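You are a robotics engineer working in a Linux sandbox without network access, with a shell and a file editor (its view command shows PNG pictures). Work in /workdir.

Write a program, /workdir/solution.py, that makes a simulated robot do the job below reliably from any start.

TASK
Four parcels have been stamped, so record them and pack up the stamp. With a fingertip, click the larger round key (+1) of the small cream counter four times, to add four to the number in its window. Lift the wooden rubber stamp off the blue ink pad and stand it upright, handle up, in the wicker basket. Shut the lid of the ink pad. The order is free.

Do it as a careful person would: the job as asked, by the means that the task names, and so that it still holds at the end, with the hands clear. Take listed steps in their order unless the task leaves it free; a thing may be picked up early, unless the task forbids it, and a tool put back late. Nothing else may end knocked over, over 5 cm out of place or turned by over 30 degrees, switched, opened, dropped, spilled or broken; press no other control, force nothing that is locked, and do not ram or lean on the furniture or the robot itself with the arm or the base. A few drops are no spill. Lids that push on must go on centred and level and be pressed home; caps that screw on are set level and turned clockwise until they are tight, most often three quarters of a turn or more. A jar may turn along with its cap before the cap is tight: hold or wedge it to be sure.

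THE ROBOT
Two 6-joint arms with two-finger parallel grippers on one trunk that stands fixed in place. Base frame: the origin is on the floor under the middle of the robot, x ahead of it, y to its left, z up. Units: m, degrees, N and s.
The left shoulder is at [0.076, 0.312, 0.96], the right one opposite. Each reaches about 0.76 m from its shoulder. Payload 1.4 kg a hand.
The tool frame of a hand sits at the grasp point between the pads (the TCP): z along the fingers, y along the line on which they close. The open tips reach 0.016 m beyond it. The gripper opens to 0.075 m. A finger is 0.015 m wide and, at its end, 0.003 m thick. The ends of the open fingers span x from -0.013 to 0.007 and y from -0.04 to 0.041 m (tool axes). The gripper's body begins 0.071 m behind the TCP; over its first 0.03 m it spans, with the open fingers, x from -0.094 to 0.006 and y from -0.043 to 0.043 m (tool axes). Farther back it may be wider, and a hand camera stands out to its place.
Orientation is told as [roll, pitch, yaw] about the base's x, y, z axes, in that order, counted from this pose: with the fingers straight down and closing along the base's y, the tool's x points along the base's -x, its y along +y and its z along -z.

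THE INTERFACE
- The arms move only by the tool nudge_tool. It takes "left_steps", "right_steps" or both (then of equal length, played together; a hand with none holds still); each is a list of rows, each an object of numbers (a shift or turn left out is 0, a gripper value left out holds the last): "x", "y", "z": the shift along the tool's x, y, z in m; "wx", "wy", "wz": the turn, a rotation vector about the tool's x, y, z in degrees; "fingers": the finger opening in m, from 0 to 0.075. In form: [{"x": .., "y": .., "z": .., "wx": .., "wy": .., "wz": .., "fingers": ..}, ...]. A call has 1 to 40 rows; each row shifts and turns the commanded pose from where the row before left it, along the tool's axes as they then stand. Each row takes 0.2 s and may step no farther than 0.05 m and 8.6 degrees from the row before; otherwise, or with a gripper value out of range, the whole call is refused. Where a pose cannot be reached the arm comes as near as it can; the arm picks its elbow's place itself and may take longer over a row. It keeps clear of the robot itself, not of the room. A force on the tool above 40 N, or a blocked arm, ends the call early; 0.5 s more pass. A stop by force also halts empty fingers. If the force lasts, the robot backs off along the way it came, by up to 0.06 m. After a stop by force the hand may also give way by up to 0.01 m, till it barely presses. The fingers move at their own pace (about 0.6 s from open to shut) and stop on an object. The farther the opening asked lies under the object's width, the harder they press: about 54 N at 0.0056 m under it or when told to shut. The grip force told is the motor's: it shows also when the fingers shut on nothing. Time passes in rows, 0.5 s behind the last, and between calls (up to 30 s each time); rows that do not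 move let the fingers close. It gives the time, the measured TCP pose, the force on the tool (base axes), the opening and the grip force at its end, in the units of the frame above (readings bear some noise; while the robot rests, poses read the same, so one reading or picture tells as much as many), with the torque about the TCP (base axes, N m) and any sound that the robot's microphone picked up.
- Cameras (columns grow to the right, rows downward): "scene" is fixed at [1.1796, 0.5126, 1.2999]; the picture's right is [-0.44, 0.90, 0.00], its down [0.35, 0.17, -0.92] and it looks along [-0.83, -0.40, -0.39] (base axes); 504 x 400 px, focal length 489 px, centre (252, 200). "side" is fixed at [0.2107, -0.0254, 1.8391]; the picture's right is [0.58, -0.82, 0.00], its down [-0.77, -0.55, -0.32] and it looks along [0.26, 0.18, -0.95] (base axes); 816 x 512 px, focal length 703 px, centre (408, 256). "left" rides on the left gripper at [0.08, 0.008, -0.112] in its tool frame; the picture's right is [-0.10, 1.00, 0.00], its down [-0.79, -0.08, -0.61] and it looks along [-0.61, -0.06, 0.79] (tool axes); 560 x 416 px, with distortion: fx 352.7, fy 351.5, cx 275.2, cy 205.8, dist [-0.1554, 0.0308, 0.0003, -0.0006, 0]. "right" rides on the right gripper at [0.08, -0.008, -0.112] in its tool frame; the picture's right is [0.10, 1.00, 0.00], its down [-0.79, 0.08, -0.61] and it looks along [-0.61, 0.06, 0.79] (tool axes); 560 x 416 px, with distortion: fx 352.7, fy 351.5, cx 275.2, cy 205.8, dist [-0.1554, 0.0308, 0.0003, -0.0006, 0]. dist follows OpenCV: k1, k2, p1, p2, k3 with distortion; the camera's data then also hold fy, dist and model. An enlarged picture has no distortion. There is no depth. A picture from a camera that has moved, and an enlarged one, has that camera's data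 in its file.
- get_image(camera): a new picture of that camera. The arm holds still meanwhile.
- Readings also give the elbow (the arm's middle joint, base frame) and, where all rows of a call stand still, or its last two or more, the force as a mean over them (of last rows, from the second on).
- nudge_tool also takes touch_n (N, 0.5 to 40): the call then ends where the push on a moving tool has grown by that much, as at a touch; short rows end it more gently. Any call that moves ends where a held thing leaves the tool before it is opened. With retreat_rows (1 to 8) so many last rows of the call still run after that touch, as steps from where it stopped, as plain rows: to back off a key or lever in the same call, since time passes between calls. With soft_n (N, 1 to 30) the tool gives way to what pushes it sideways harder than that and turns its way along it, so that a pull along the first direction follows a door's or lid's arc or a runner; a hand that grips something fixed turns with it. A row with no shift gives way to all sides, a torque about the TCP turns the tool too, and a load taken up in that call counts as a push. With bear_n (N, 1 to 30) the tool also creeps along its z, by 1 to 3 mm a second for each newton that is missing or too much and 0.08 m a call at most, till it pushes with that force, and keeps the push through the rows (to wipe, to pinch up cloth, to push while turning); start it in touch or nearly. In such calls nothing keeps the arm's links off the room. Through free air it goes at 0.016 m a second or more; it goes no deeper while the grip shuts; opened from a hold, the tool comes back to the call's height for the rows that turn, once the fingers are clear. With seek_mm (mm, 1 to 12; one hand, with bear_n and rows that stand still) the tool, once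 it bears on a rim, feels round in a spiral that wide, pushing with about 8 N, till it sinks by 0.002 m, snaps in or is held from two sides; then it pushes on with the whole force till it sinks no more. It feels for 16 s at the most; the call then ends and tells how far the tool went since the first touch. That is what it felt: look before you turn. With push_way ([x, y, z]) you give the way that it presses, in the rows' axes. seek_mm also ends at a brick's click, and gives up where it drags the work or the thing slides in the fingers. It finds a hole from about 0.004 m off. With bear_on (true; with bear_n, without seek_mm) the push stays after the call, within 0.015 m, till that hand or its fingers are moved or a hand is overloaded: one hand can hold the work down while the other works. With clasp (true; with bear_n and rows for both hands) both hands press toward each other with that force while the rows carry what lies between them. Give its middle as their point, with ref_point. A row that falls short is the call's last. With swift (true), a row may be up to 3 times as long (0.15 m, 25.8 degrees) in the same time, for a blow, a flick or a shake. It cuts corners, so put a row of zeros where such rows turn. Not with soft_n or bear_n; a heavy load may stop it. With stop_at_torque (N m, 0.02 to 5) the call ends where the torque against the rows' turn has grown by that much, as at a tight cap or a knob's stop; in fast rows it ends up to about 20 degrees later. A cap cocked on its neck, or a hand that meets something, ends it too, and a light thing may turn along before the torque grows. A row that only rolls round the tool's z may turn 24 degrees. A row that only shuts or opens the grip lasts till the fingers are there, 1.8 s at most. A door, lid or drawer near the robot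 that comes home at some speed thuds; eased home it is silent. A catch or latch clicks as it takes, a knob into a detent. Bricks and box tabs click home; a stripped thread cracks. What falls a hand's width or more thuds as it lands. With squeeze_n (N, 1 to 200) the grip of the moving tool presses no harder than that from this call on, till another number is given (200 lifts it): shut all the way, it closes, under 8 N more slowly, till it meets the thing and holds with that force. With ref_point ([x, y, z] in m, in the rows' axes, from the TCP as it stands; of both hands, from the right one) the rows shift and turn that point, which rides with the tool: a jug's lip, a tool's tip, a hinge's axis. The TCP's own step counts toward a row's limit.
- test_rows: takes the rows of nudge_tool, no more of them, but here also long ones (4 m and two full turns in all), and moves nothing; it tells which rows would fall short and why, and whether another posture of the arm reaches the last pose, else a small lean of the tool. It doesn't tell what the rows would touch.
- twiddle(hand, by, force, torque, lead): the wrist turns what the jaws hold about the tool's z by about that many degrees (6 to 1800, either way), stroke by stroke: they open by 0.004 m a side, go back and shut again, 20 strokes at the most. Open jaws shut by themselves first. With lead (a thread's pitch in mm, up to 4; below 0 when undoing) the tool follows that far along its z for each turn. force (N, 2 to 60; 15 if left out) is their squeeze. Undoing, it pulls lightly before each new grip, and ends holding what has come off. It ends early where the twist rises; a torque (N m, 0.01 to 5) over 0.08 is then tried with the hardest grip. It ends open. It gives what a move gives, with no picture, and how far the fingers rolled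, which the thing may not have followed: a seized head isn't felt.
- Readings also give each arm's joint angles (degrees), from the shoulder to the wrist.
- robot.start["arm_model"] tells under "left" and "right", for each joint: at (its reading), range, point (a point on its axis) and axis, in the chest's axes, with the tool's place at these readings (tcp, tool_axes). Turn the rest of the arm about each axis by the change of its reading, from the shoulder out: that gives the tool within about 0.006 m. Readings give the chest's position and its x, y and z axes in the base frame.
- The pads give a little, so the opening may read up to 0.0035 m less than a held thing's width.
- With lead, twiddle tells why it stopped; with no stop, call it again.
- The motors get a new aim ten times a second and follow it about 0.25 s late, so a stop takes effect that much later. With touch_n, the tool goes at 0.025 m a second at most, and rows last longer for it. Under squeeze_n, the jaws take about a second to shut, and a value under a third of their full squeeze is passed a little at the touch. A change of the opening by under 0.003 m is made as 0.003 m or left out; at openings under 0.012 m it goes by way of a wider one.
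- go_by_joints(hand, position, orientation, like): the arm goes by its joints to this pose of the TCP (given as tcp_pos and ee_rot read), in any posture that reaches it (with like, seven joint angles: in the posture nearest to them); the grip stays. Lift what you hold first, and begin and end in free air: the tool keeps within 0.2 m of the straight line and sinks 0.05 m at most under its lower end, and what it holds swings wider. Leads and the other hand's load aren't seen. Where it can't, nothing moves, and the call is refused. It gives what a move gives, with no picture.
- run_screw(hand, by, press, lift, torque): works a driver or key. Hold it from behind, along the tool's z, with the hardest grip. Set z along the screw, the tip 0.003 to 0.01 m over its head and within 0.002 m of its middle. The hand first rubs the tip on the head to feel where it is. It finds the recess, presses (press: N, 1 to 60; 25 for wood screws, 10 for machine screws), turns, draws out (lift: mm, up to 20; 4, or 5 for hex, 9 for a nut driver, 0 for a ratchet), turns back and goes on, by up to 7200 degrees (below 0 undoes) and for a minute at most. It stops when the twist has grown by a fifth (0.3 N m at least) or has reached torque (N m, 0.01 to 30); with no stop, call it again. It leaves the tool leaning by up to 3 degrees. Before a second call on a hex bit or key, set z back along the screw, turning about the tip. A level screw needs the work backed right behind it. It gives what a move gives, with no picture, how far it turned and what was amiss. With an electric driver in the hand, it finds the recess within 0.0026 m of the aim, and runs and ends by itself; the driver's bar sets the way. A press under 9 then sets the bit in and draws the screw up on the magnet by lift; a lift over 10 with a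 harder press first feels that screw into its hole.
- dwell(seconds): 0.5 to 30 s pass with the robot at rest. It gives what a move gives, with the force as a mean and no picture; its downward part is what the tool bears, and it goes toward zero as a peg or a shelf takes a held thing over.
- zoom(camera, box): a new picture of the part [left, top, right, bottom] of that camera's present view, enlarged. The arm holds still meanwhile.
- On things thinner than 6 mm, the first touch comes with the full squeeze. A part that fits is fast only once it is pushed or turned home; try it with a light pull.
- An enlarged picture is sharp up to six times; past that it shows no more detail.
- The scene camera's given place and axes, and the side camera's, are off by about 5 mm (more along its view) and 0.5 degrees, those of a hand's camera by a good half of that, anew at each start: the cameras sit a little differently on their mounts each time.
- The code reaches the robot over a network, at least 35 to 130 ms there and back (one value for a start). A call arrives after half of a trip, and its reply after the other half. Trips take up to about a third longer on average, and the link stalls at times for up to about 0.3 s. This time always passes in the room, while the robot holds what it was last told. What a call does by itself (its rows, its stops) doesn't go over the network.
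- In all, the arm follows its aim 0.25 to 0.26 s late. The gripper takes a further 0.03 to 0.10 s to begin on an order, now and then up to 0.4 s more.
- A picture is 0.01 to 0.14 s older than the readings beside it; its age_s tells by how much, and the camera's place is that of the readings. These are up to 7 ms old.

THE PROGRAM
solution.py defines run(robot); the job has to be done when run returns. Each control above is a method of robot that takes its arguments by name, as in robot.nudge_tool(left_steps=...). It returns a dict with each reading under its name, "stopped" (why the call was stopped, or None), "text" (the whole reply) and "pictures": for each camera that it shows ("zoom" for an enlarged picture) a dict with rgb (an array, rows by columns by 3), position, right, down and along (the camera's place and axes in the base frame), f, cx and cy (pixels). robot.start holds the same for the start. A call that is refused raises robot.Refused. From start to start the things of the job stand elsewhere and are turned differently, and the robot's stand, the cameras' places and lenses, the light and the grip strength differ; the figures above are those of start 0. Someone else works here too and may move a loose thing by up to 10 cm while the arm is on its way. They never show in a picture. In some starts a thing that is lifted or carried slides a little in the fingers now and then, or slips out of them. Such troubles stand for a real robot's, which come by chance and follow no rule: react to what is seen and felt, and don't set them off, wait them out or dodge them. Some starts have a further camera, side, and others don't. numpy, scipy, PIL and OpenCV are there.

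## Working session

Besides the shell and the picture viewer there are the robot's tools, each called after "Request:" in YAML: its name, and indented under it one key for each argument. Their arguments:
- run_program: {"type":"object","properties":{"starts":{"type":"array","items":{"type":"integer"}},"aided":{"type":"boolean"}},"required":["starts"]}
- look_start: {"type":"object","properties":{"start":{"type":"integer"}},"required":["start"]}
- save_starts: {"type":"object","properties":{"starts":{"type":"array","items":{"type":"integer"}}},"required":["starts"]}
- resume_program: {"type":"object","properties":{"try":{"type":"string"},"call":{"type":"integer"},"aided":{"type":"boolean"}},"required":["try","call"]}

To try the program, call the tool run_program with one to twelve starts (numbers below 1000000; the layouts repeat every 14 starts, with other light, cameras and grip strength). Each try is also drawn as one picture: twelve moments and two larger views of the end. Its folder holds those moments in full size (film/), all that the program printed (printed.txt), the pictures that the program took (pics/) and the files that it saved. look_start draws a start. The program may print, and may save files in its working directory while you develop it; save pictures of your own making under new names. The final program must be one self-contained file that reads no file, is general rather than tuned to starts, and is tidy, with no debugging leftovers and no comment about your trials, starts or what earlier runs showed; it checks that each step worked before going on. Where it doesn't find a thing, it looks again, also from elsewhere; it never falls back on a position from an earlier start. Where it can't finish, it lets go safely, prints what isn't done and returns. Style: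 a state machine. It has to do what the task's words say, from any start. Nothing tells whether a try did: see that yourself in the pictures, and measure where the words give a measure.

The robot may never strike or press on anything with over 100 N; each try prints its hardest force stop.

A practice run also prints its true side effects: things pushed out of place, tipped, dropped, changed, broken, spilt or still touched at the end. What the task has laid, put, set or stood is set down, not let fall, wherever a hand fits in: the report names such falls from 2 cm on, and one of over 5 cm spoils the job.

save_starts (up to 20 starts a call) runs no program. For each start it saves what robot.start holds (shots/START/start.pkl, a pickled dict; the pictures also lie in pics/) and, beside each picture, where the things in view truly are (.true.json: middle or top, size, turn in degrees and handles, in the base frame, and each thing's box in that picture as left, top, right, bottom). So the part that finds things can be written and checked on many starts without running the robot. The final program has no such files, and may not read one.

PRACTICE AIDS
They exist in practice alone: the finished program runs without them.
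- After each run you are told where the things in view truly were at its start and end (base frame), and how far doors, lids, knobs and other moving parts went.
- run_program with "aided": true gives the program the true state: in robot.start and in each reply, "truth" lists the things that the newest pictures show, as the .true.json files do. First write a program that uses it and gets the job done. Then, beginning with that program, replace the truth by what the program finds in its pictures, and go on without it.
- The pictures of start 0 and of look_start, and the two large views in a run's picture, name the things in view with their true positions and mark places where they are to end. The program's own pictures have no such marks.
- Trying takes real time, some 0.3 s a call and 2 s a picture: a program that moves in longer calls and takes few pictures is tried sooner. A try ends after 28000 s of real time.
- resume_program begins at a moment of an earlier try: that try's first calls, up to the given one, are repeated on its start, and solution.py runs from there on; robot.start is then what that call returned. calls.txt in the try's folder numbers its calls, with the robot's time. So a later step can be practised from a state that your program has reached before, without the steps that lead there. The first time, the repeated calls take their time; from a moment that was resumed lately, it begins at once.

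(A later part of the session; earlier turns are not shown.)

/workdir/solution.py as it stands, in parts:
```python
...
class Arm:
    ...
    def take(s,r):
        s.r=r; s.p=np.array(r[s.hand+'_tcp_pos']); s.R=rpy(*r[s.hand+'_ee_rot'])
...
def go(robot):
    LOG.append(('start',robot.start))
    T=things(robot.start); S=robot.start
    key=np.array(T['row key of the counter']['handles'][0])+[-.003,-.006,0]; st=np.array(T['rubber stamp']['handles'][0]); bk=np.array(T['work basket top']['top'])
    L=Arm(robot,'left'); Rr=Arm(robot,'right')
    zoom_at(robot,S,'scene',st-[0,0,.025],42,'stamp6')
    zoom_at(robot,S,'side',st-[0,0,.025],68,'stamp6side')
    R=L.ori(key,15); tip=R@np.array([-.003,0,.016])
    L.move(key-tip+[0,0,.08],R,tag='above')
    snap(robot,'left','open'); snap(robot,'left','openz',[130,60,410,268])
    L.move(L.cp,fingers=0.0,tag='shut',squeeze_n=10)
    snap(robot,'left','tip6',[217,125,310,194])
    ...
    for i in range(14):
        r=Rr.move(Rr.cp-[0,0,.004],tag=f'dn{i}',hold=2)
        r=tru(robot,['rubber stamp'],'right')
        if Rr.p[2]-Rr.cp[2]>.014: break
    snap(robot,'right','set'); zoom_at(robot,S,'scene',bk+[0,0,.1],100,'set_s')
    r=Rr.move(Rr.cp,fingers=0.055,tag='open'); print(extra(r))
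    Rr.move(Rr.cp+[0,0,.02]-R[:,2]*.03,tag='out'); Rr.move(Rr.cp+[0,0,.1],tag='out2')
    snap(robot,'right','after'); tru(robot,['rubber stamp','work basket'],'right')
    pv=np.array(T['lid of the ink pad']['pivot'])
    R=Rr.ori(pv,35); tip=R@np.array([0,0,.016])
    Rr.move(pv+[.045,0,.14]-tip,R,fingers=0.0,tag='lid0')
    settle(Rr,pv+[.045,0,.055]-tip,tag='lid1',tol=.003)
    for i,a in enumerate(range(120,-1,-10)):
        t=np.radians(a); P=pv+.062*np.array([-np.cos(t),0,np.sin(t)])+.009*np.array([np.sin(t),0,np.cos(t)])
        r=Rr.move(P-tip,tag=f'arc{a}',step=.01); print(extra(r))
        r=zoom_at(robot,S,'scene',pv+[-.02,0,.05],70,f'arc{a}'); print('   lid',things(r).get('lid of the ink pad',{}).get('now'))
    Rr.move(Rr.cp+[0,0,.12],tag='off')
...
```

```bash
cd /workdir; mkdir -p src; cat > src/a_base.py <<'EOF'
"""Click the counter four times, stand the stamp in the basket and shut the ink pad.

The readings of the arms are some millimetres and degrees off, so every thing is first
found roughly in wide pictures and then measured against the fingertips in close pictures
of the hand that is to touch it. Units: metres and degrees.
"""
import itertools
from dataclasses import dataclass, replace

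import cv2
import numpy as np
from scipy import ndimage, optimize
from scipy.spatial.transform import Rotation

UP = np.array([0.0, 0.0, 1.0])
TABLE = 0.78


class Trouble(Exception):
    """A step has not worked; the state machine decides what follows."""


# ---------------------------------------------------------------- geometry

def turn(axes, degrees):
    return Rotation.from_euler(axes, degrees, degrees=True).as_matrix()


def unit(v):
    return v / np.maximum(np.linalg.norm(v, axis=-1, keepdims=True), 1e-12)


def wrap(degrees, period=360.0):
    return (degrees + period / 2) % period - period / 2


def tool_axes(roll, pitch, yaw):
    return turn("xyz", [roll, pitch, yaw]) @ np.diag([-1.0, 1.0, -1.0])


def leaning(tilt, yaw):
    """Tool axes with level jaws and the fingers leaning by tilt from straight down towards yaw."""
    return tool_axes(0, -tilt, yaw)


@dataclass
class Pose:
    """A frame: its origin and its axes (columns) in the base frame."""
    p: np.ndarray
    R: np.ndarray

    @staticmethod
    def flat(x, y, yaw, z=TABLE):
        return Pose(np.array([x, y, z], float), turn("z", yaw))

    @property
    def yaw(self):
        return np.degrees(np.arctan2(self.R[1, 0], self.R[0, 0]))

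    def out(self, points):
        return np.asarray(points, float) @ self.R.T + self.p

    def into(self, points):
        return (np.asarray(points, float) - self.p) @ self.R

    def shifted(self, by):
        return Pose(self.p + by, self.R)

    def towards(self, other, share):
        twist = Rotation.from_matrix(self.R.T @ other.R).as_rotvec()
        return Pose(self.p + share * (other.p - self.p),
                    self.R @ Rotation.from_rotvec(share * twist).as_matrix())

    def angle_to(self, other):
        return np.degrees(Rotation.from_matrix(self.R.T @ other.R).magnitude())

    def __matmul__(self, other):
        return Pose(self.out(other.p), self.R @ other.R)

    def inverse(self):
        return Pose(-self.p @ self.R, self.R.T)


def holding(R, point, at):
    """The tool pose with axes R that has this point of the tool at that place."""
    return Pose(at - R @ point, R)


EOF
cat > src/b_arm.py <<'EOF'
# ---------------------------------------------------------------- arms

OPEN = 0.075
JOINTS = [0, 1, 3, 4, 5, 6]
JOINT_LAG = np.array([0.2, 0.6, 0.45, 0.5, 0.3, 0.35])  # how far friction keeps each joint behind its aim
LEAST_ELBOW = 24.0


class Arm:
    """One arm: its kinematics, its last readings and the pose it was last told to take."""

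    def __init__(self, robot, side):
        self.robot, self.side = robot, side
        model = robot.start["arm_model"][side]
        chest = Pose(np.array(robot.start["chest position"]), np.array(robot.start["chest axes"]).T)
        self.zero = np.array(model["at"])[JOINTS]
        self.points = chest.out(np.array(model["point"])[JOINTS])
        self.axes = unit(np.array(model["axis"])[JOINTS] @ chest.R.T)
        self.zero_pose = chest @ Pose(np.array(model["tcp"]), Rotation.from_matrix(model["tool_axes"]).as_matrix().T)
        self.limits = np.array(model["range"])[JOINTS] + [3.0, -3.0]
        self.limits[2, 0] = LEAST_ELBOW
        self.read(robot.start)
        self.aim = self.pose

    def read(self, reply):
        self.pose = Pose(np.array(reply[self.side + "_tcp_pos"]), tool_axes(*reply[self.side + "_ee_rot"]))
        self.joints = np.array(reply[self.side + "_joint angles"])[JOINTS]
        self.gap = reply[self.side + "_finger_gap"]

    def heading(self, point):
        """The direction in which this arm points when it reaches for the point."""
        dx, dy = point[:2] - self.points[0, :2]
        return np.degrees(np.arctan2(dy, dx))

    def forward(self, joints):
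        """Tool places, tool axes and Jacobians (per radian) for rows of joint angles."""
        R = np.tile(np.eye(3), (len(joints), 1, 1))
        shift = np.zeros((len(joints), 3))
        lines = []
        for point, axis, angle in zip(self.points, self.axes, np.radians(joints - self.zero).T):
            lines.append((R @ point + shift, R @ axis))
            R = R @ Rotation.from_rotvec(angle[:, None] * axis).as_matrix()
            shift = lines[-1][0] - R @ point
        p = R @ self.zero_pose.p + shift
        jacobian = np.stack([np.hstack([np.cross(axis, p - point), axis]) for point, axis in lines], axis=2)
        return p, R @ self.zero_pose.R, jacobian

    def solve(self, poses):
        """Joint angles for each pose, and whether they reach it."""
        goal_p, goal_R = np.array([t.p for t in poses]), np.array([t.R for t in poses])
        joints = np.tile(self.zero, (len(poses), 1))
        for _ in range(22):
            p, R, jacobian = self.forward(joints)
            miss = np.hstack([goal_p - p, Rotation.from_matrix(goal_R @ R.transpose(0, 2, 1)).as_rotvec()])
            back = jacobian.transpose(0, 2, 1)
            step = np.degrees(np.linalg.solve(back @ jacobian + 1e-5 * np.eye(6), back @ miss[..., None])[..., 0])
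            step /= np.maximum(1.0, np.abs(step).max(axis=1, keepdims=True) / 15)
            joints = np.clip(joints + step, *self.limits.T)
        return joints, np.linalg.norm(miss * [1, 1, 1, 0.1, 0.1, 0.1], axis=1) < 5e-4

    def reaches(self, poses, elbow=LEAST_ELBOW):
        joints, reached = self.solve(poses)
        return reached & (joints[:, 2] >= elbow)

    def follow(self, poses, step=0.03, fingers=None, **options):
        """Go through the poses in straight lines, by so many metres a row."""
        rows, last = [], self.aim
        for pose in poses:
            first = last
            count = int(max(1, np.ceil(np.linalg.norm(pose.p - first.p) / step), np.ceil(first.angle_to(pose) / 6)))
            for i in range(count):
                now = first.towards(pose, (i + 1) / count)
                twist = Rotation.from_matrix(last.R.T @ now.R).as_rotvec(degrees=True)
                row = dict(zip(("x", "y", "z", "wx", "wy", "wz"), map(float, (*last.into(now.p), *twist))))
                rows.append((row if fingers is None else dict(row, fingers=fingers), now))
                last = now
        for i in range(0, len(rows), 40):
            part = rows[i:i + 40]
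            try:
                reply = self.robot.nudge_tool(**{self.side + "_steps": [row for row, _ in part]}, **options)
            except self.robot.Refused as refusal:
                raise Trouble(f"a move was refused: {refusal}")
            self.read(reply)
            self.aim = part[-1][1]
            if reply["stopped"] or "out of reach" in reply["text"]:
                self.aim = self.pose
                raise Trouble(f"the {self.side} hand did not get there: {reply['stopped'] or 'out of reach'}")

    def go(self, pose, **options):
        self.follow([pose], **options)

    def set_fingers(self, opening, **options):
        self.follow([self.aim], fingers=opening, **options)

    def offset(self, a, b):
        """The joint turns (degrees) that lead from pose a to the near pose b."""
        jacobian = self.forward(self.joints[None])[2][0]
        change = np.hstack([b.p - a.p, Rotation.from_matrix(b.R @ a.R.T).as_rotvec()])
        return np.degrees(np.linalg.solve(jacobian, change))

    def led(self, pose, joints, lead):
        """The pose that lies so many degrees of each joint ahead of this one."""
        change = self.forward(joints[None])[2][0] @ np.radians(lead)
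        return Pose(pose.p + change[:3], Rotation.from_rotvec(change[3:]).as_matrix() @ pose.R)

    def ahead(self, poses):
        """Aims that make the arm pass through these poses in spite of its friction."""
        joints, reached = self.solve(poses)
        if not reached.all():
            raise Trouble(f"a pose lies out of the {self.side} hand's reach")
        turns = np.diff(np.vstack([self.joints, joints]), axis=0)
        return [self.led(pose, q, JOINT_LAG * np.clip(change / 0.2, -1, 1))
                for pose, q, change in zip(poses, joints, turns)]

    def settle(self, pose, within=0.0015, step=0.02):
        """Bring the tool's reading to the pose, making up for the friction of each joint."""
        self.follow(self.ahead([self.pose.towards(pose, 0.7), pose])[1:], step=step)
        for _ in range(4):
            if np.linalg.norm(self.pose.p - pose.p) < within:
                break
            missing, push = self.offset(self.pose, pose), self.offset(self.pose, self.aim)
            way = np.sign(missing)
            lead = way * np.clip(way * push, 0.7 * JOINT_LAG, 2.5 * JOINT_LAG)
            self.go(self.led(pose, self.joints, np.where(np.abs(missing) > 0.06, lead, 0.7 * push)), step=step)


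EOF
cat > src/c_room.py <<'EOF'
# ---------------------------------------------------------------- the things' shapes
# Each thing's frame has its origin in the middle of its underside.

COUNTER_HALF = np.array([0.040, 0.028, 0.010])       # x points from the keys to the window
PAD_HALF = np.array([0.035, 0.055, 0.006])           # x points to the hinge
HINGE = np.array([0.036, 0.0, 0.009])
LID_LENGTH, LID_THICK, LID_OPEN = 0.071, 0.009, 105.0
BLOCK_HALF = np.array([0.016, 0.031, 0.011])         # the stamp's foot
KNOB = np.array([0.0, 0.0, 0.0625])                  # the middle of the handle's widest part
KNOB_RADIUS, STAMP_HEIGHT = 0.0155, 0.078
BASKET_HEIGHT, BASKET_FLOOR = 0.100, 0.008
BASKET_FOOT, BASKET_RIM = np.array([0.093, 0.063]), np.array([0.110, 0.080])
BASKET_CORNER, BASKET_WALL = 0.035, 0.014

TIP = np.array([0.0, 0.0, 0.016])                    # where the shut fingers touch things
GRIP = np.array([-0.003, 0.0, -0.002])               # where the fingers hold the knob


def lid_frame(pad, angle):
    """The lid's frame: on the hinge, x along the lid to its free edge, z out through its inside."""
    return pad @ Pose(HINGE, turn("y", angle - 180))


def box_distance(points, middle, half):
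    beyond = np.abs(points - middle) - half
    return np.linalg.norm(np.maximum(beyond, 0), axis=-1) + np.minimum(beyond.max(axis=-1), 0)


def basket_distance(points):
    """Distance to the basket's wall from points in its frame."""
    share = np.clip(points[..., 2:] / BASKET_HEIGHT, 0, 1)
    half = BASKET_FOOT + share * (BASKET_RIM - BASKET_FOOT) - BASKET_CORNER
    aside = box_distance(points[..., :2], 0, half) - BASKET_CORNER + BASKET_WALL / 2
    return np.hypot(aside, np.maximum(points[..., 2] - BASKET_HEIGHT + BASKET_WALL / 2, 0)) - BASKET_WALL / 2


def hand_balls(gap):
    """Balls (x, y, z, radius in the tool frame) that cover the fingers, the gripper and its camera."""
    finger = [(-0.003, 0.002, 0.011, 0.005), (-0.004, 0.003, -0.003, 0.008), (-0.008, 0.006, -0.022, 0.012),
              (-0.012, 0.010, -0.043, 0.017), (-0.012, 0.014, -0.062, 0.019), (-0.05, 0.010, -0.058, 0.018)]
    balls = [(x, side * (gap / 2 + y), z, r) for x, y, z, r in finger for side in (-1, 1)]
    balls += [(x, y, -0.088, 0.024) for x in (-0.016, -0.072) for y in (-0.024, 0.024)]
    return np.array(balls + [(-0.044, 0, -0.14, 0.036), (0.025, 0, -0.121, 0.01), (0.05, 0, -0.121, 0.01),
                             (0.087, 0, -0.121, 0.022)])


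STAMP_BALLS = np.array([(x, y, 0.008, 0.008) for x in (-0.009, 0.009) for y in (-0.024, 0, 0.024)])


@dataclass
class Room:
    """Where the things are believed to stand."""
    counter: Pose = None
    pad: Pose = None
    lid: float = LID_OPEN
    stamp: Pose = None
    basket: Pose = None

    def distance(self, points, but=()):
        """Distance from the points to the nearest thing, leaving out those named."""
        shapes = {
            "counter": lambda: box_distance(self.counter.into(points), UP * COUNTER_HALF, COUNTER_HALF),
            "pad": lambda: box_distance(self.pad.into(points), UP * PAD_HALF, PAD_HALF),
            "lid": lambda: box_distance(lid_frame(self.pad, self.lid).into(points),
                                        [LID_LENGTH / 2, 0, -LID_THICK / 2], [LID_LENGTH / 2, PAD_HALF[1], LID_THICK / 2]),
            "stamp": lambda: np.minimum(box_distance(self.stamp.into(points), UP * BLOCK_HALF, BLOCK_HALF),
                                        box_distance(self.stamp.into(points), UP * 0.04, UP * 0.023) - KNOB_RADIUS),
            "basket": lambda: basket_distance(self.basket.into(points)),
        }
        nearest = np.full(points.shape[:-1], np.inf) if "table" in but else points[..., 2] - TABLE
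        for name, shape in shapes.items():
            if name not in but and getattr(self, "pad" if name == "lid" else name) is not None:
                nearest = np.minimum(nearest, shape())
        return nearest

    def clearance(self, poses, balls, but=()):
        """For each pose, how far the balls that ride with it stay from the things."""
        points = np.array([pose.out(balls[:, :3]) for pose in poses])
        return (self.distance(points, but) - balls[:, 3]).min(axis=1)


EOF
cat > dev/x3.py <<'EOF'
import pickle
LOG=[]
def things(r):
    out={}
    for o in r['truth']: out[o['name']+('' if 'centre' in o else ' top')]=o
    return out
class X:
    def __init__(s,robot):
        s.robot=robot; s.arms={h:Arm(robot,h) for h in('left','right')}; s.room=Room(); s.T={}; s.note(robot.start,'start'); LOG.append(('start',robot.start))
    def note(s,r,tag):
        T=things(r)
        for n in('row key of the counter','ink pad','rubber stamp','work basket','lid of the ink pad'):
            if n in T:
                o=T[n]; old=s.T.get(n)
                if old and (np.linalg.norm(np.subtract(o['centre'],old['centre']))>.004 or abs(o.get('tilt',0)-old.get('tilt',0))>3): print('  CHANGE',tag,r['t'],n,old['centre'],'->',o['centre'],o.get('yaw'),o.get('tilt'),o.get('now',''))
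                s.T[n]=o
        for n in('row counter',):
            if n in T: s.T[n]=T[n]
        T=s.T; o=T['ink pad']; s.room.pad=Pose.flat(*o['centre'][:2],o['yaw']+90)
        o=T['rubber stamp']; s.room.stamp=Pose.flat(*o['centre'][:2],o['yaw']+90,o['foot_top_z'][0])
        o=T['work basket']; s.room.basket=Pose.flat(*o['centre'][:2],o['yaw'])
        k=np.array(T['row key of the counter']['centre']); s.room.counter=Pose.flat(k[0]+.018,k[1]-.008,0); s.key=k+[0,0,.001]
        s.room.lid=T['lid of the ink pad']['now']
    def snap(s,cam,tag,box=None):
        r=s.robot.get_image(camera=cam) if box is None else s.robot.zoom(camera=cam,box=[int(b) for b in box])
        s.note(r,tag); r['T']=dict(s.T); LOG.append((tag,r)); return r
    def zoom(s,arm,P,half,tag):
        c=arm.pose.into(P)-[.08,.008 if arm.side=='left' else -.008,-.112]; sg=-1 if arm.side=='left' else 1
        z=c@[-.61,.06*sg,.79]; u=275+352*(c@[.1*sg,1,0])/z; v=206+352*(c@[-.79,.08*sg,-.61])/z
        hv=half*416/560; u=np.clip(u,half,560-half); v=np.clip(v,hv,416-hv)
        return s.snap(arm.side,tag,[u-half,v-hv,u+half,v+hv])
    def lean(s,arm,p,tilt,yaw,elbow=30):
        c=[Pose(np.array(p),leaning(t,yaw)) for t in np.arange(tilt,70,2.5)]
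        return c[np.argmax(arm.reaches(c,elbow))]
    def rep(s,arm,pose,tag): print(tag,'err',((arm.pose.p-pose.p)*1000).round(1),'gap',arm.gap)
def run(robot):
    try: go(X(robot))
    finally: pickle.dump(LOG,open('log.pkl','wb'))
def go(s):
    L,R=s.arms['left'],s.arms['right']; room=s.room
    R.go(Pose(np.array([.33,-.3,1.02]),leaning(5,0))); s.snap('right','surveyR')
    L.go(Pose(np.array([.34,.24,1.0]),leaning(3,-10))); s.snap('left','surveyL')
    s.snap('scene','scene0'); s.snap('side','side0')
    for i in range(2):
        v=s.lean(L,s.key+[0,0,.09],15,L.heading(s.key),40); L.settle(v,.004); s.snap('left','keyopen')
        if np.linalg.norm(v.p[:2]-s.key[:2])<.005: break
    L.set_fingers(0.0,squeeze_n=20); s.zoom(L,s.key+[.018,0,0],100,'keyview')
    h=Pose(s.key+[0,0,.03],v.R); L.settle(h); s.rep(L,h,'hover'); s.zoom(L,s.key,70,'keyhover')
    L.go(v); L.go(Pose(np.array([.3,.33,1.02]),leaning(5,0)))
    R.go(Pose(np.array([.33,-.15,1.02]),leaning(10,20))); s.snap('right','surveyR2')
    for i in range(3):
        k=room.stamp.out(KNOB); best=None; b=room.basket.p
        for tilt in range(15,55,5):
            if not R.reaches([Pose(b+[-.015,0,.07],leaning(tilt,R.heading(b)))],32)[0]: continue
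            c=[holding(leaning(tilt,R.heading(k)+d),GRIP,k) for d in (0,-7,7,-15,15,-22,-30,-40)]
            ok=R.reaches(c,35)&(room.clearance(c,hand_balls(.06),('stamp',))>.008)
            if ok.any(): best=c[np.argmax(ok)]; break
        yaw=np.degrees(np.arctan2(best.R[1,2],best.R[0,2])); print('tilt',tilt,'yaw',yaw,'heading',R.heading(k))
        R.go(s.lean(R,best.p-best.R[:,2]*.06+[-.02,0,.05],tilt,yaw),fingers=.075); s.snap('right','stampfar')
        if np.linalg.norm(room.stamp.out(KNOB)-k)>.004: continue
        pre=best.shifted(-best.R[:,2]*.05); R.settle(pre); s.rep(R,pre,'pre'); s.snap('right','stampnear'); s.zoom(R,k-[0,0,.025],130,'stampnearz')
        if np.linalg.norm(room.stamp.out(KNOB)-k)<.004: break
    R.settle(best,step=.012); s.rep(R,best,'at'); s.snap('right','stampat')
    R.set_fingers(0.0,squeeze_n=30); s.snap('right','gripped'); s.rep(R,best,'grip')
    try:
        R.go(s.lean(R,best.p+[-.012,-.006,.04],tilt,yaw),step=.015); s.snap('right','lifted')
        R.go(s.lean(R,[best.p[0]-.04,best.p[1]-.02,.975],tilt,yaw),step=.02); s.snap('right','high')
        for i in range(3):
            b=room.basket.p.copy(); hy=R.heading(b); 
            c=[holding(leaning(tilt,hy+d),GRIP,b+turn('z',hy)@[dx,dy,0]+KNOB+UP*BASKET_FLOOR) for d in(0,-15,15,-30,30) for dx in(0,-.01,-.02,-.03) for dy in (0,-.01,.01)]
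            rel=best.inverse()@Pose.flat(*k[:2],0,.792)
            sc=np.minimum(room.clearance(c,hand_balls(.055),('stamp',)),room.clearance([p@rel for p in c],STAMP_BALLS,('stamp','table')))-(~R.reaches(c,30))
            pl=c[np.argmax(sc)]; py=np.degrees(np.arctan2(pl.R[1,2],pl.R[0,2])); print('place',pl.p,py,'clear',sc.max())
            R.go(s.lean(R,[pl.p[0],pl.p[1],.975],tilt,py),step=.02); s.snap('right','over'); s.snap('scene','over_scene'); s.snap('side','over_side')
            if np.linalg.norm(room.basket.p-b)<.005: break
        R.settle(pl.shifted(UP*.015),.003); s.snap('right','low')
        R.follow(R.ahead([pl.shifted(-UP*.004)]),step=.004); s.rep(R,pl,'set'); s.snap('right','set')
    except Trouble as e:
        print('TROUBLE',e); 
        for c in('right','scene','side'): s.snap(c,'trouble_'+c)
        R.robot.dwell(seconds=1); s.snap('side','trouble_later'); s.snap('right','trouble_later')
        return
    R.set_fingers(.055); s.snap('right','released')
    R.follow([pl.shifted(-pl.R[:,2]*.035+UP*.005),s.lean(R,[pl.p[0]-.02,pl.p[1],.96],tilt,py)],step=.02); s.snap('right','placed')
    print('stamp',s.T['rubber stamp']['centre'],s.T['rubber stamp']['tilt'])
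    def lidpose(a,tilt,yaw,y,back=0):
        f=lid_frame(room.pad,a); Rm=leaning(tilt,yaw)
        edge=holding(Rm,np.array([.004,0,-.002]),f.out([LID_LENGTH,y,-LID_THICK-back]))
        tip=holding(Rm,np.array([.002,0,.016]),f.out([LID_LENGTH-.018,y,-LID_THICK-back]))
        return edge if a>90-tilt else tip
    best=None
    for tilt in range(15,65,5):
        for arm in(R,L):
            for y in (0,-.02,.02,-.035,.035):
                for d in (0,-15,15):
                    yaw=arm.heading(room.pad.out([.05,y,0]))+d
                    path=[lidpose(room.lid,tilt,yaw,y,.014).shifted(UP*.035),lidpose(room.lid,tilt,yaw,y,.014)]+[lidpose(a,tilt,yaw,y) for a in range(100,-1,-10)]
                    if best is None and room.clearance(path,hand_balls(0),('pad','lid')).min()>.012 and arm.reaches(path,30).all(): best=(arm,tilt,yaw,y,path)
    arm,tilt,yaw,y,path=best; print('lid',arm.side,tilt,yaw,y)
    if arm is L: R.go(Pose(np.array([.3,-.3,1.02]),leaning(5,0)))
    arm.go(s.lean(arm,room.pad.p+[-.03,y,.19],tilt,yaw),fingers=0.0); s.snap(arm.side,'lidview')
    arm.go(path[0]); s.snap(arm.side,'lidabove'); arm.settle(path[1],.003); s.snap(arm.side,'lidbehind')
    A=arm.ahead(path[2:])
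    arm.follow(A[:5],step=.008); s.snap(arm.side,'lidhalf'); s.snap('scene','lidhalf_scene')
    arm.follow(A[5:],step=.006); s.snap(arm.side,'lidend'); s.rep(arm,path[-1],'lidend')
    arm.go(arm.aim.shifted(-UP*.008),step=.003); s.snap(arm.side,'lidpressed'); s.rep(arm,path[-1],'lidpressed'); print('lid now',room.lid)
    arm.go(s.lean(arm,path[-1].p+[0.01,0,.09],tilt,yaw)); s.snap(arm.side,'lidshut'); s.snap('scene','lidshut_scene')
EOF
cat src/a_base.py src/b_arm.py src/c_room.py dev/x3.py > solution.py; cat > dev/brief.sh <<'EOF'
#!/bin/bash
for d in "$@"; do echo "== $d"; cut -c1-170 $d/printed.txt; done
EOF
chmod +x dev/brief.sh
```

```text
(no output)
```

Request:
run_program:
  starts: [0,1]
  aided: true

```text
start 0: the program crashed; ended at 38 s after 35 calls; force stops 0; side effects: stamp is still touched; picture: runs/005_start0/film.png
truly, at the start (base frame, m): row key of the counter middle [0.542, 0.208, 0.8], slid to -0.0 (shut 0.0, open 0.002); rubber stamp middle [0.582, 0.03, 0.831], turned -90.0 degrees; work basket top [0.576, -0.178, 0.788], turned 96.0 degrees; lid of the ink pad middle [0.633, 0.03, 0.822], turned to 105.1 degrees (shut 0.0, open 180.0); work basket middle [0.576, -0.178, 0.83], turned 96.0 degrees; ink pad middle [0.582, 0.03, 0.786], turned -90.0 degrees
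truly, at the end (base frame, m): row key of the counter middle [0.542, 0.208, 0.8], slid to -0.0 (shut 0.0, open 0.002); rubber stamp middle [0.572, 0.022, 0.864], turned -90.0 degrees; work basket top [0.576, -0.178, 0.788], turned 96.0 degrees; lid of the ink pad middle [0.633, 0.029, 0.822], turned to 105.1 degrees (shut 0.0, open 180.0); ink pad middle [0.582, 0.029, 0.786], turned -90.0 degrees; zero key of the counter middle [0.536, 0.184, 0.8], slid to -0.0 (shut 0.0, open 0.002); row counter middle [0.56, 0.2, 0.79], turned -90.0 degrees; work basket middle [0.576, -0.178, 0.83], turned 96.0 degrees; ball of ladder ribbon middle [0.813, -0.046, 0.833], turned 75.0 degrees; spool of waxed cord middle [0.845, 0.056, 0.815], turned 153.0 degrees; slack turn of waxed cord middle [0.836, 0.105, 0.798]; wrapped ball of striped viscose middle [0.906, 0.014, 0.835], turned 73.0 degrees; ball of ladder ribbon middle [0.893, -0.077, 0.832], turned 80.0 degrees; roll of cotton twine middle [0.886, -0.163, 0.836], turned 79.0 degrees; white peg cap middle [0.963, 0.022, 0.965], turned -88.0 degrees; spool of braided cord middle [0.958, 0.119, 0.826], turned 97.0 degrees
truly, parts that move: row key of the counter slides from 0 (shut) to 2 (open) mm: -0 at the start, -0 to -0 on the way, -0 at the end; lid of the ink pad turns from 0 (shut) to 180 (open) degrees: 105.1 at the start, 105.1 to 105.1 on the way, 105.1 at the end; zero key of the counter slides from 0 (shut) to 2 (open) mm: -0 at the start, -0 to -0 on the way, -0 at the end
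hover err [0.7 0.2 0.2] gap 0.0001
tilt 35 yaw 32.298382168849564 heading 32.29838216884957
pre err [-1.2 -0.9  0. ] gap 0.075
at err [-1.3 -0.7 -2.2] gap 0.075
grip err [-0.8 -0.8 -5.1] gap 0.0298
Traceback (most recent call last):
  File "solution.py", line 332, in run
    try: go(X(robot))
         ~~^^^^^^^^^^
  File "solution.py", line 361, in go
    R.go(s.lean(R,best.p+[-.012,-.006,.04],tilt,yaw),step=.015); s.snap('right','lifted')
                                                                 ~~~~~~^^^^^^^^^^^^^^^^^^
  File "solution.py", line 321, in snap
    s.note(r,tag); r['T']=dict(s.T); LOG.append((tag,r)); return r
    ~~~~~~^^^^^^^
  File "solution.py", line 310, in note
    if old and (np.linalg.norm(np.subtract(o['centre'],old['centre']))>.004 or abs(o.get('tilt',0)-old.get('tilt',0))>3): print('  CHANGE',tag,r['t'],n,old['centre'],'->',o['centre'],o.get('yaw'),o.get('tilt'),o.get('now',''))
                                                                                                                                               ~^^^^^
KeyError: 't'

start 1: the program crashed; ended at 31 s after 33 calls; force stops 0; side effects: stamp is still touched; picture: runs/005_start1/film.png
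truly, at the start (base frame, m): row key of the counter middle [0.442, 0.158, 0.8], slid to -0.0 (shut 0.0, open 0.002); rubber stamp middle [0.43, -0.116, 0.831], turned -90.0 degrees; work basket top [0.405, -0.359, 0.788], turned 74.0 degrees; lid of the ink pad middle [0.481, -0.116, 0.822], turned to 105.1 degrees (shut 0.0, open 180.0); work basket middle [0.405, -0.359, 0.83], turned 74.0 degrees; ink pad middle [0.43, -0.116, 0.786], turned -90.0 degrees; zero key of the counter middle [0.436, 0.134, 0.8], slid to -0.0 (shut 0.0, open 0.002); row counter middle [0.46, 0.15, 0.79], turned -90.0 degrees; lever of the button press middle [0.643, 0.532, 1.087], turned to -0.0 degrees (shut 0.0, open 62.0)
truly, at the end (base frame, m): row key of the counter middle [0.442, 0.158, 0.8], slid to -0.0 (shut 0.0, open 0.002); rubber stamp middle [0.415, -0.122, 0.861], turned -90.0 degrees; lid of the ink pad middle [0.48, -0.115, 0.822], turned to 105.1 degrees (shut 0.0, open 180.0); ink pad middle [0.43, -0.115, 0.786], turned -90.0 degrees; work basket middle [0.405, -0.359, 0.83], turned 74.0 degrees; zero key of the counter middle [0.436, 0.134, 0.8], slid to -0.0 (shut 0.0, open 0.002); row counter middle [0.46, 0.15, 0.79], turned -90.0 degrees; ball of ladder ribbon middle [0.713, -0.096, 0.833], turned 75.0 degrees; spool of waxed cord middle [0.745, 0.006, 0.815], turned 153.0 degrees; slack turn of waxed cord middle [0.736, 0.055, 0.798]; ball of ladder ribbon middle [0.793, -0.127, 0.832], turned 80.0 degrees; roll of cotton twine middle [0.786, -0.213, 0.836], turned 79.0 degrees; lever of the button press middle [0.643, 0.532, 1.087], turned to -0.0 degrees (shut 0.0, open 62.0); wrapped ball of striped viscose middle [0.806, -0.036, 0.835], turned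 73.0 degrees; button blank middle [0.65, 0.47, 0.785], turned -90.0 degrees
truly, parts that move: row key of the counter slides from 0 (shut) to 2 (open) mm: -0 at the start, -0 to -0 on the way, -0 at the end; lid of the ink pad turns from 0 (shut) to 180 (open) degrees: 105.1 at the start, 105.1 to 105.1 on the way, 105.1 at the end; zero key of the counter slides from 0 (shut) to 2 (open) mm: -0 at the start, -0 to -0 on the way, -0 at the end; lever of the button press turns from 0 (shut) to 62 (open) degrees: -0 at the start, -0 to -0 on the way, -0 at the end
hover err [-0.5  0.1 -0.9] gap 0.0
tilt 15 yaw 26.451170838774697 heading 26.451170838774697
pre err [ 0.7 -0.6  0.2] gap 0.0749
at err [-1.1 -0.5 -0.4] gap 0.0749
grip err [ 0.6 -0.9  1.8] gap 0.0302
Traceback (most recent call last):
  File "solution.py", line 332, in run
    try: go(X(robot))
         ~~^^^^^^^^^^
  File "solution.py", line 361, in go
    R.go(s.lean(R,best.p+[-.012,-.006,.04],tilt,yaw),step=.015); s.snap('right','lifted')
                                                                 ~~~~~~^^^^^^^^^^^^^^^^^^
  File "solution.py", line 321, in snap
    s.note(r,tag); r['T']=dict(s.T); LOG.append((tag,r)); return r
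    ~~~~~~^^^^^^^
  File "solution.py", line 310, in note
    if old and (np.linalg.norm(np.subtract(o['centre'],old['centre']))>.004 or abs(o.get('tilt',0)-old.get('tilt',0))>3): print('  CHANGE',tag,r['t'],n,old['centre'],'->',o['centre'],o.get('yaw'),o.get('tilt'),o.get('now',''))
                                                                                                                                               ~^^^^^
KeyError: 't'
```

```bash
cd /workdir; sed -i "s/print('  CHANGE',tag,r\['t'\],/print('  CHANGE',tag,/" dev/x3.py; sed -i "s/^LOG=\[\]/LOG=[]\nimport builtins\n_out=open('notes.txt','w')\ndef print(*a): builtins.print(*a,file=_out,flush=True)/" dev/x3.py; sed -i 's/printed.txt/notes.txt/' dev/brief.sh; cat src/a_base.py src/b_arm.py src/c_room.py dev/x3.py > solution.py
```

```text
(no output)
```

Request:
run_program:
  starts: [0,1,2,4]
  aided: true

```text
start 0: the program ran to its end; ended at 73 s after 67 calls; force stops 0; side effects: none; picture: runs/006_start0/film.png
truly, at the start (base frame, m): row key of the counter middle [0.542, 0.208, 0.8], slid to -0.0 (shut 0.0, open 0.002); rubber stamp middle [0.582, 0.03, 0.831], turned -90.0 degrees; work basket top [0.576, -0.178, 0.788], turned 96.0 degrees; lid of the ink pad middle [0.633, 0.03, 0.822], turned to 105.1 degrees (shut 0.0, open 180.0); work basket middle [0.576, -0.178, 0.83], turned 96.0 degrees; ink pad middle [0.582, 0.03, 0.786], turned -90.0 degrees
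truly, at the end (base frame, m): row key of the counter middle [0.542, 0.208, 0.8], slid to -0.0 (shut 0.0, open 0.002); rubber stamp middle [0.578, -0.179, 0.827], turned -109.0 degrees; work basket top [0.576, -0.178, 0.788], turned 96.0 degrees; lid of the ink pad middle [0.559, 0.026, 0.795], turned to -0.0 degrees (shut 0.0, open 180.0); ink pad middle [0.559, 0.026, 0.786], turned -82.0 degrees; zero key of the counter middle [0.536, 0.184, 0.8], slid to -0.0 (shut 0.0, open 0.002); row counter middle [0.56, 0.2, 0.79], turned -90.0 degrees; work basket middle [0.576, -0.178, 0.83], turned 96.0 degrees; ball of ladder ribbon middle [0.813, -0.046, 0.833], turned 75.0 degrees; spool of waxed cord middle [0.845, 0.056, 0.815], turned 153.0 degrees; slack turn of waxed cord middle [0.836, 0.105, 0.798]; wrapped ball of striped viscose middle [0.906, 0.014, 0.835], turned 73.0 degrees; ball of ladder ribbon middle [0.893, -0.077, 0.832], turned 80.0 degrees; roll of cotton twine middle [0.886, -0.163, 0.836], turned 79.0 degrees; spool of braided cord middle [0.958, 0.119, 0.826], turned 97.0 degrees; white peg cap middle [0.963, 0.022, 0.965], turned -88.0 degrees
truly, parts that move: row key of the counter slides from 0 (shut) to 2 (open) mm: -0 at the start, -0 to -0 on the way, -0 at the end; lid of the ink pad turns from 0 (shut) to 180 (open) degrees: 105.1 at the start, -0 to 111.5 on the way, -0 at the end; zero key of the counter slides from 0 (shut) to 2 (open) mm: -0 at the start, -0 to -0 on the way, -0 at the end

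start 1: the program ran to its end; ended at 56 s after 59 calls; force stops 0; side effects: none; picture: runs/006_start1/film.png
truly, at the start (base frame, m): row key of the counter middle [0.442, 0.158, 0.8], slid to -0.0 (shut 0.0, open 0.002); rubber stamp middle [0.43, -0.116, 0.831], turned -90.0 degrees; work basket top [0.405, -0.359, 0.788], turned 74.0 degrees; lid of the ink pad middle [0.481, -0.116, 0.822], turned to 105.1 degrees (shut 0.0, open 180.0); work basket middle [0.405, -0.359, 0.83], turned 74.0 degrees; ink pad middle [0.43, -0.116, 0.786], turned -90.0 degrees; zero key of the counter middle [0.436, 0.134, 0.8], slid to -0.0 (shut 0.0, open 0.002); row counter middle [0.46, 0.15, 0.79], turned -90.0 degrees; lever of the button press middle [0.643, 0.532, 1.087], turned to -0.0 degrees (shut 0.0, open 62.0)
truly, at the end (base frame, m): row key of the counter middle [0.442, 0.158, 0.8], slid to -0.0 (shut 0.0, open 0.002); rubber stamp middle [0.406, -0.35, 0.827], turned -111.0 degrees; lid of the ink pad middle [0.429, -0.116, 0.795], turned to -0.0 degrees (shut 0.0, open 180.0); ink pad middle [0.429, -0.116, 0.786], turned -90.0 degrees; work basket middle [0.405, -0.359, 0.83], turned 74.0 degrees; zero key of the counter middle [0.436, 0.134, 0.8], slid to -0.0 (shut 0.0, open 0.002); row counter middle [0.46, 0.15, 0.79], turned -90.0 degrees; ball of ladder ribbon middle [0.713, -0.096, 0.833], turned 75.0 degrees; spool of waxed cord middle [0.745, 0.006, 0.815], turned 153.0 degrees; slack turn of waxed cord middle [0.736, 0.055, 0.798]; ball of ladder ribbon middle [0.793, -0.127, 0.832], turned 80.0 degrees; roll of cotton twine middle [0.786, -0.213, 0.836], turned 79.0 degrees; wrapped ball of striped viscose middle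 [0.806, -0.036, 0.835], turned 73.0 degrees; lever of the button press middle [0.643, 0.532, 1.087], turned to -0.0 degrees (shut 0.0, open 62.0); button blank middle [0.65, 0.47, 0.785], turned -90.0 degrees; thread-guide mast middle [0.863, -0.114, 0.896], turned -21.0 degrees
truly, parts that move: row key of the counter slides from 0 (shut) to 2 (open) mm: -0 at the start, -0 to -0 on the way, -0 at the end; lid of the ink pad turns from 0 (shut) to 180 (open) degrees: 105.1 at the start, -0 to 105.1 on the way, -0 at the end; zero key of the counter slides from 0 (shut) to 2 (open) mm: -0 at the start, -0 to -0 on the way, -0 at the end; lever of the button press turns from 0 (shut) to 62 (open) degrees: -0 at the start, -0 to -0 on the way, -0 at the end; kitchen scale tare button slides from 0 (shut) to 2 (open) mm: -0 at the start, -0 to -0 on the way, -0 at the end

start 2: the program ran to its end; ended at 56 s after 57 calls; force stops 0; side effects: none; picture: runs/006_start2/film.png
truly, at the start (base frame, m): row key of the counter middle [0.442, 0.258, 0.8], slid to -0.0 (shut 0.0, open 0.002); rubber stamp middle [0.43, -0.104, 0.831], turned -90.0 degrees; work basket top [0.442, -0.358, 0.788], turned -143.0 degrees; lid of the ink pad middle [0.481, -0.104, 0.822], turned to 105.1 degrees (shut 0.0, open 180.0); zero key of the counter middle [0.436, 0.234, 0.8], slid to -0.0 (shut 0.0, open 0.002); row counter middle [0.46, 0.25, 0.79], turned -90.0 degrees; ink pad middle [0.43, -0.104, 0.786], turned -90.0 degrees; work basket middle [0.442, -0.358, 0.83], turned -143.0 degrees
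truly, at the end (base frame, m): row key of the counter middle [0.442, 0.258, 0.8], slid to -0.0 (shut 0.0, open 0.002); rubber stamp middle [0.443, -0.355, 0.827], turned -156.0 degrees; lid of the ink pad middle [0.43, -0.106, 0.795], turned to -0.0 degrees (shut 0.0, open 180.0); ink pad middle [0.43, -0.106, 0.786], turned -90.0 degrees; work basket middle [0.442, -0.358, 0.83], turned -143.0 degrees; zero key of the counter middle [0.436, 0.234, 0.8], slid to -0.0 (shut 0.0, open 0.002); row counter middle [0.46, 0.25, 0.79], turned -90.0 degrees; ball of ladder ribbon middle [0.713, 0.004, 0.833], turned 75.0 degrees; roll of cotton twine middle [0.786, -0.113, 0.836], turned 79.0 degrees; ball of ladder ribbon middle [0.793, -0.027, 0.832], turned 80.0 degrees; spool of waxed cord middle [0.745, 0.106, 0.815], turned 153.0 degrees; slack turn of waxed cord middle [0.736, 0.155, 0.798]; wrapped ball of striped viscose middle [0.806, 0.064, 0.835], turned 73.0 degrees
truly, parts that move: row key of the counter slides from 0 (shut) to 2 (open) mm: -0 at the start, -0 to -0 on the way, -0 at the end; lid of the ink pad turns from 0 (shut) to 180 (open) degrees: 105.1 at the start, -0 to 105.4 on the way, -0 at the end; zero key of the counter slides from 0 (shut) to 2 (open) mm: -0 at the start, -0 to -0 on the way, -0 at the end; kitchen scale tare button slides from 0 (shut) to 2 (open) mm: -0 at the start, -0 to -0 on the way, -0 at the end

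start 4: the program ran to its end; ended at 66 s after 63 calls; force stops 0; side effects: none; picture: runs/006_start4/film.png
truly, at the start (base frame, m): row key of the counter middle [0.492, 0.258, 0.8], slid to -0.0 (shut 0.0, open 0.002); rubber stamp middle [0.48, 0.029, 0.831], turned -90.0 degrees; work basket top [0.556, -0.191, 0.788], turned 2.0 degrees; lid of the ink pad middle [0.531, 0.029, 0.822], turned to 105.1 degrees (shut 0.0, open 180.0); ink pad middle [0.48, 0.029, 0.786], turned -90.0 degrees; work basket middle [0.556, -0.191, 0.83], turned 2.0 degrees; zero key of the counter middle [0.486, 0.234, 0.8], slid to -0.0 (shut 0.0, open 0.002); row counter middle [0.51, 0.25, 0.79], turned -90.0 degrees
truly, at the end (base frame, m): row key of the counter middle [0.492, 0.258, 0.8], slid to -0.0 (shut 0.0, open 0.002); rubber stamp middle [0.552, -0.194, 0.827], turned -85.0 degrees; work basket top [0.556, -0.191, 0.788], turned 2.0 degrees; lid of the ink pad middle [0.477, 0.032, 0.795], turned to -0.0 degrees (shut 0.0, open 180.0); ink pad middle [0.477, 0.032, 0.786], turned -90.0 degrees; zero key of the counter middle [0.486, 0.234, 0.8], slid to -0.0 (shut 0.0, open 0.002); row counter middle [0.51, 0.25, 0.79], turned -90.0 degrees; work basket middle [0.556, -0.191, 0.83], turned 2.0 degrees; ball of ladder ribbon middle [0.763, 0.004, 0.833], turned 75.0 degrees; spool of waxed cord middle [0.795, 0.106, 0.815], turned 153.0 degrees; slack turn of waxed cord middle [0.786, 0.155, 0.798]; ball of ladder ribbon middle [0.843, -0.027, 0.832], turned 80.0 degrees; wrapped ball of striped viscose middle [0.856, 0.064, 0.835], turned 73.0 degrees; roll of cotton twine middle [0.836, -0.113, 0.836], turned 79.0 degrees
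truly, parts that move: row key of the counter slides from 0 (shut) to 2 (open) mm: -0 at the start, -0 to -0 on the way, -0 at the end; lid of the ink pad turns from 0 (shut) to 180 (open) degrees: 105.1 at the start, -0 to 105.2 on the way, -0 at the end; zero key of the counter slides from 0 (shut) to 2 (open) mm: -0 at the start, -0 to -0 on the way, -0 at the end
```

```bash
cd /workdir; dev/brief.sh runs/006_*
```

```text
== runs/006_start0
hover err [-1.2  0.6 -0.4] gap 0.0001
tilt 35 yaw 32.298382168849564 heading 32.29838216884957
pre err [0.2 0.5 0.5] gap 0.075
at err [-0.6  0.7  0.7] gap 0.075
grip err [0.3 0.2 4.8] gap 0.0306
  CHANGE lifted rubber stamp [0.583, 0.03, 0.831] -> [0.569, 0.021, 0.857] -90.0 2 
  CHANGE high rubber stamp [0.569, 0.021, 0.857] -> [0.543, 0.006, 0.937] -90.0 2 
place [ 0.57472485 -0.17830148  0.84714097] 13.302164525375343 clear 0.025421576492640825
  CHANGE over rubber stamp [0.543, 0.006, 0.937] -> [0.575, -0.178, 0.943] -109.0 2 
  CHANGE low rubber stamp [0.575, -0.178, 0.943] -> [0.577, -0.179, 0.839] -109.0 0 
set err [0.6 0.7 1.3] gap 0.0306
  CHANGE set rubber stamp [0.577, -0.179, 0.839] -> [0.578, -0.179, 0.827] -109.0 0 
stamp [0.578, -0.179, 0.827] 0
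lid left 45 -23.693607225018965 0.02
  CHANGE lidbehind ink pad [0.582, 0.029, 0.786] -> [0.577, 0.03, 0.786] -88.0 0 
  CHANGE lidbehind lid of the ink pad [0.633, 0.029, 0.822] -> [0.631, 0.032, 0.82] None None 111.5
  CHANGE lidhalf ink pad [0.577, 0.03, 0.786] -> [0.556, 0.027, 0.786] -82.0 0 
  CHANGE lidhalf lid of the ink pad [0.631, 0.032, 0.82] -> [0.586, 0.031, 0.825] None None 72.6
  CHANGE lidend lid of the ink pad [0.586, 0.031, 0.825] -> [0.559, 0.026, 0.795] None None -0.0
lidend err [5.4 0.  6. ] gap 0.0001
lidpressed err [ 8.4 -2.4  5.5] gap 0.0001
lid now -0.0
== runs/006_start1
hover err [-0.8  0.9 -0.8] gap 0.0
tilt 15 yaw 26.451170838774697 heading 26.451170838774697
pre err [-1.   0.1  0.2] gap 0.0749
at err [-1.1 -0.6 -0.6] gap 0.0749
grip err [-1.1 -1.  -3.3] gap 0.0306
  CHANGE lifted rubber stamp [0.429, -0.114, 0.831] -> [0.414, -0.122, 0.865] -90.0 1 
  CHANGE high rubber stamp [0.414, -0.122, 0.865] -> [0.39, -0.134, 0.951] -90.0 1 
place [ 0.40431602 -0.34936274  0.84779169] 5.2935429929383595 clear 0.0290227205242761
  CHANGE over rubber stamp [0.39, -0.134, 0.951] -> [0.401, -0.35, 0.957] -111.0 0 
  CHANGE low rubber stamp [0.401, -0.35, 0.957] -> [0.406, -0.35, 0.847] -111.0 1 
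set err [-1.  -0.3 -4.6] gap 0.0302
  CHANGE set rubber stamp [0.406, -0.35, 0.847] -> [0.406, -0.35, 0.827] -111.0 1 
stamp [0.406, -0.35, 0.827] 0
lid right 15 23.666392407737273 0
  CHANGE lidhalf lid of the ink pad [0.48, -0.116, 0.822] -> [0.45, -0.116, 0.822] None None 55.6
  CHANGE lidend lid of the ink pad [0.45, -0.116, 0.822] -> [0.429, -0.116, 0.795] None None 1.4
lidend err [0.8 1.7 0.4] gap 0.0
lidpressed err [ 0.6  1.7 -1.5] gap 0.0
lid now -0.0
== runs/006_start2
hover err [ 0.4 -0.1 -0.6] gap 0.0
tilt 15 yaw 27.88990667013195 heading 27.889906670131946
pre err [ 0.6 -0.3  0.3] gap 0.0749
at err [-0.2 -0.1 -0.5] gap 0.0749
grip err [-1.2  0.4 -3.8] gap 0.0298
  CHANGE lifted rubber stamp [0.432, -0.107, 0.831] -> [0.418, -0.114, 0.866] -89.0 1 
  CHANGE high rubber stamp [0.418, -0.114, 0.866] -> [0.392, -0.128, 0.95] -89.0 1 
place [ 0.44014049 -0.35651431  0.84779169] -38.62365585591415 clear 0.02936095562772869
  CHANGE over rubber stamp [0.392, -0.128, 0.95] -> [0.442, -0.354, 0.96] -155.0 1 
  CHANGE low rubber stamp [0.442, -0.354, 0.96] -> [0.443, -0.355, 0.845] -155.0 0 
set err [ 0.8  0.2 -5.4] gap 0.0298
  CHANGE set rubber stamp [0.443, -0.355, 0.845] -> [0.443, -0.355, 0.827] -156.0 0 
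stamp [0.443, -0.355, 0.827] 0
lid right 15 24.723346438835414 0
  CHANGE lidhalf lid of the ink pad [0.481, -0.106, 0.822] -> [0.45, -0.106, 0.822] None None 55.2
  CHANGE lidend lid of the ink pad [0.45, -0.106, 0.822] -> [0.43, -0.106, 0.795] None None -0.0
lidend err [ 1.4 -0.2  2.5] gap 0.0
lidpressed err [ 1.6 -0.2  1.9] gap 0.0
lid now -0.0
== runs/006_start4
hover err [ 0.8  0.2 -0.1] gap 0.0
tilt 20 yaw 38.071655054165575 heading 38.071655054165575
pre err [ 0.1 -0.5  0.3] gap 0.075
at err [1.3 1.2 2.7] gap 0.075
  CHANGE gripped rubber stamp [0.48, 0.029, 0.831] -> [0.474, 0.037, 0.831] -89.0 0 
grip err [1.7 1.8 1.7] gap 0.0306
  CHANGE lifted rubber stamp [0.474, 0.037, 0.831] -> [0.461, 0.028, 0.859] -89.0 1 
  CHANGE high rubber stamp [0.461, 0.028, 0.859] -> [0.432, 0.015, 0.94] -89.0 2 
place [ 0.55442344 -0.19243973  0.84759455] 42.40266007694307 clear 0.019373806820404578
  CHANGE over rubber stamp [0.432, 0.015, 0.94] -> [0.557, -0.189, 0.967] -85.0 4 
  CHANGE low rubber stamp [0.555, -0.189, 0.963] -> [0.552, -0.193, 0.841] -85.0 2 
set err [0.1 0.2 0.7] gap 0.0306
  CHANGE set rubber stamp [0.552, -0.193, 0.841] -> [0.552, -0.193, 0.828] -85.0 2 
stamp [0.552, -0.194, 0.827] 0
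lid left 25 -27.907034348050104 0.02
  CHANGE lidhalf lid of the ink pad [0.529, 0.032, 0.822] -> [0.496, 0.032, 0.821] None None 52.8
  CHANGE lidend lid of the ink pad [0.496, 0.032, 0.821] -> [0.477, 0.032, 0.794] None None -0.0
lidend err [0.8 0.8 2. ] gap 0.0
lidpressed err [0.9 0.5 1.4] gap 0.0
lid now -0.0
```

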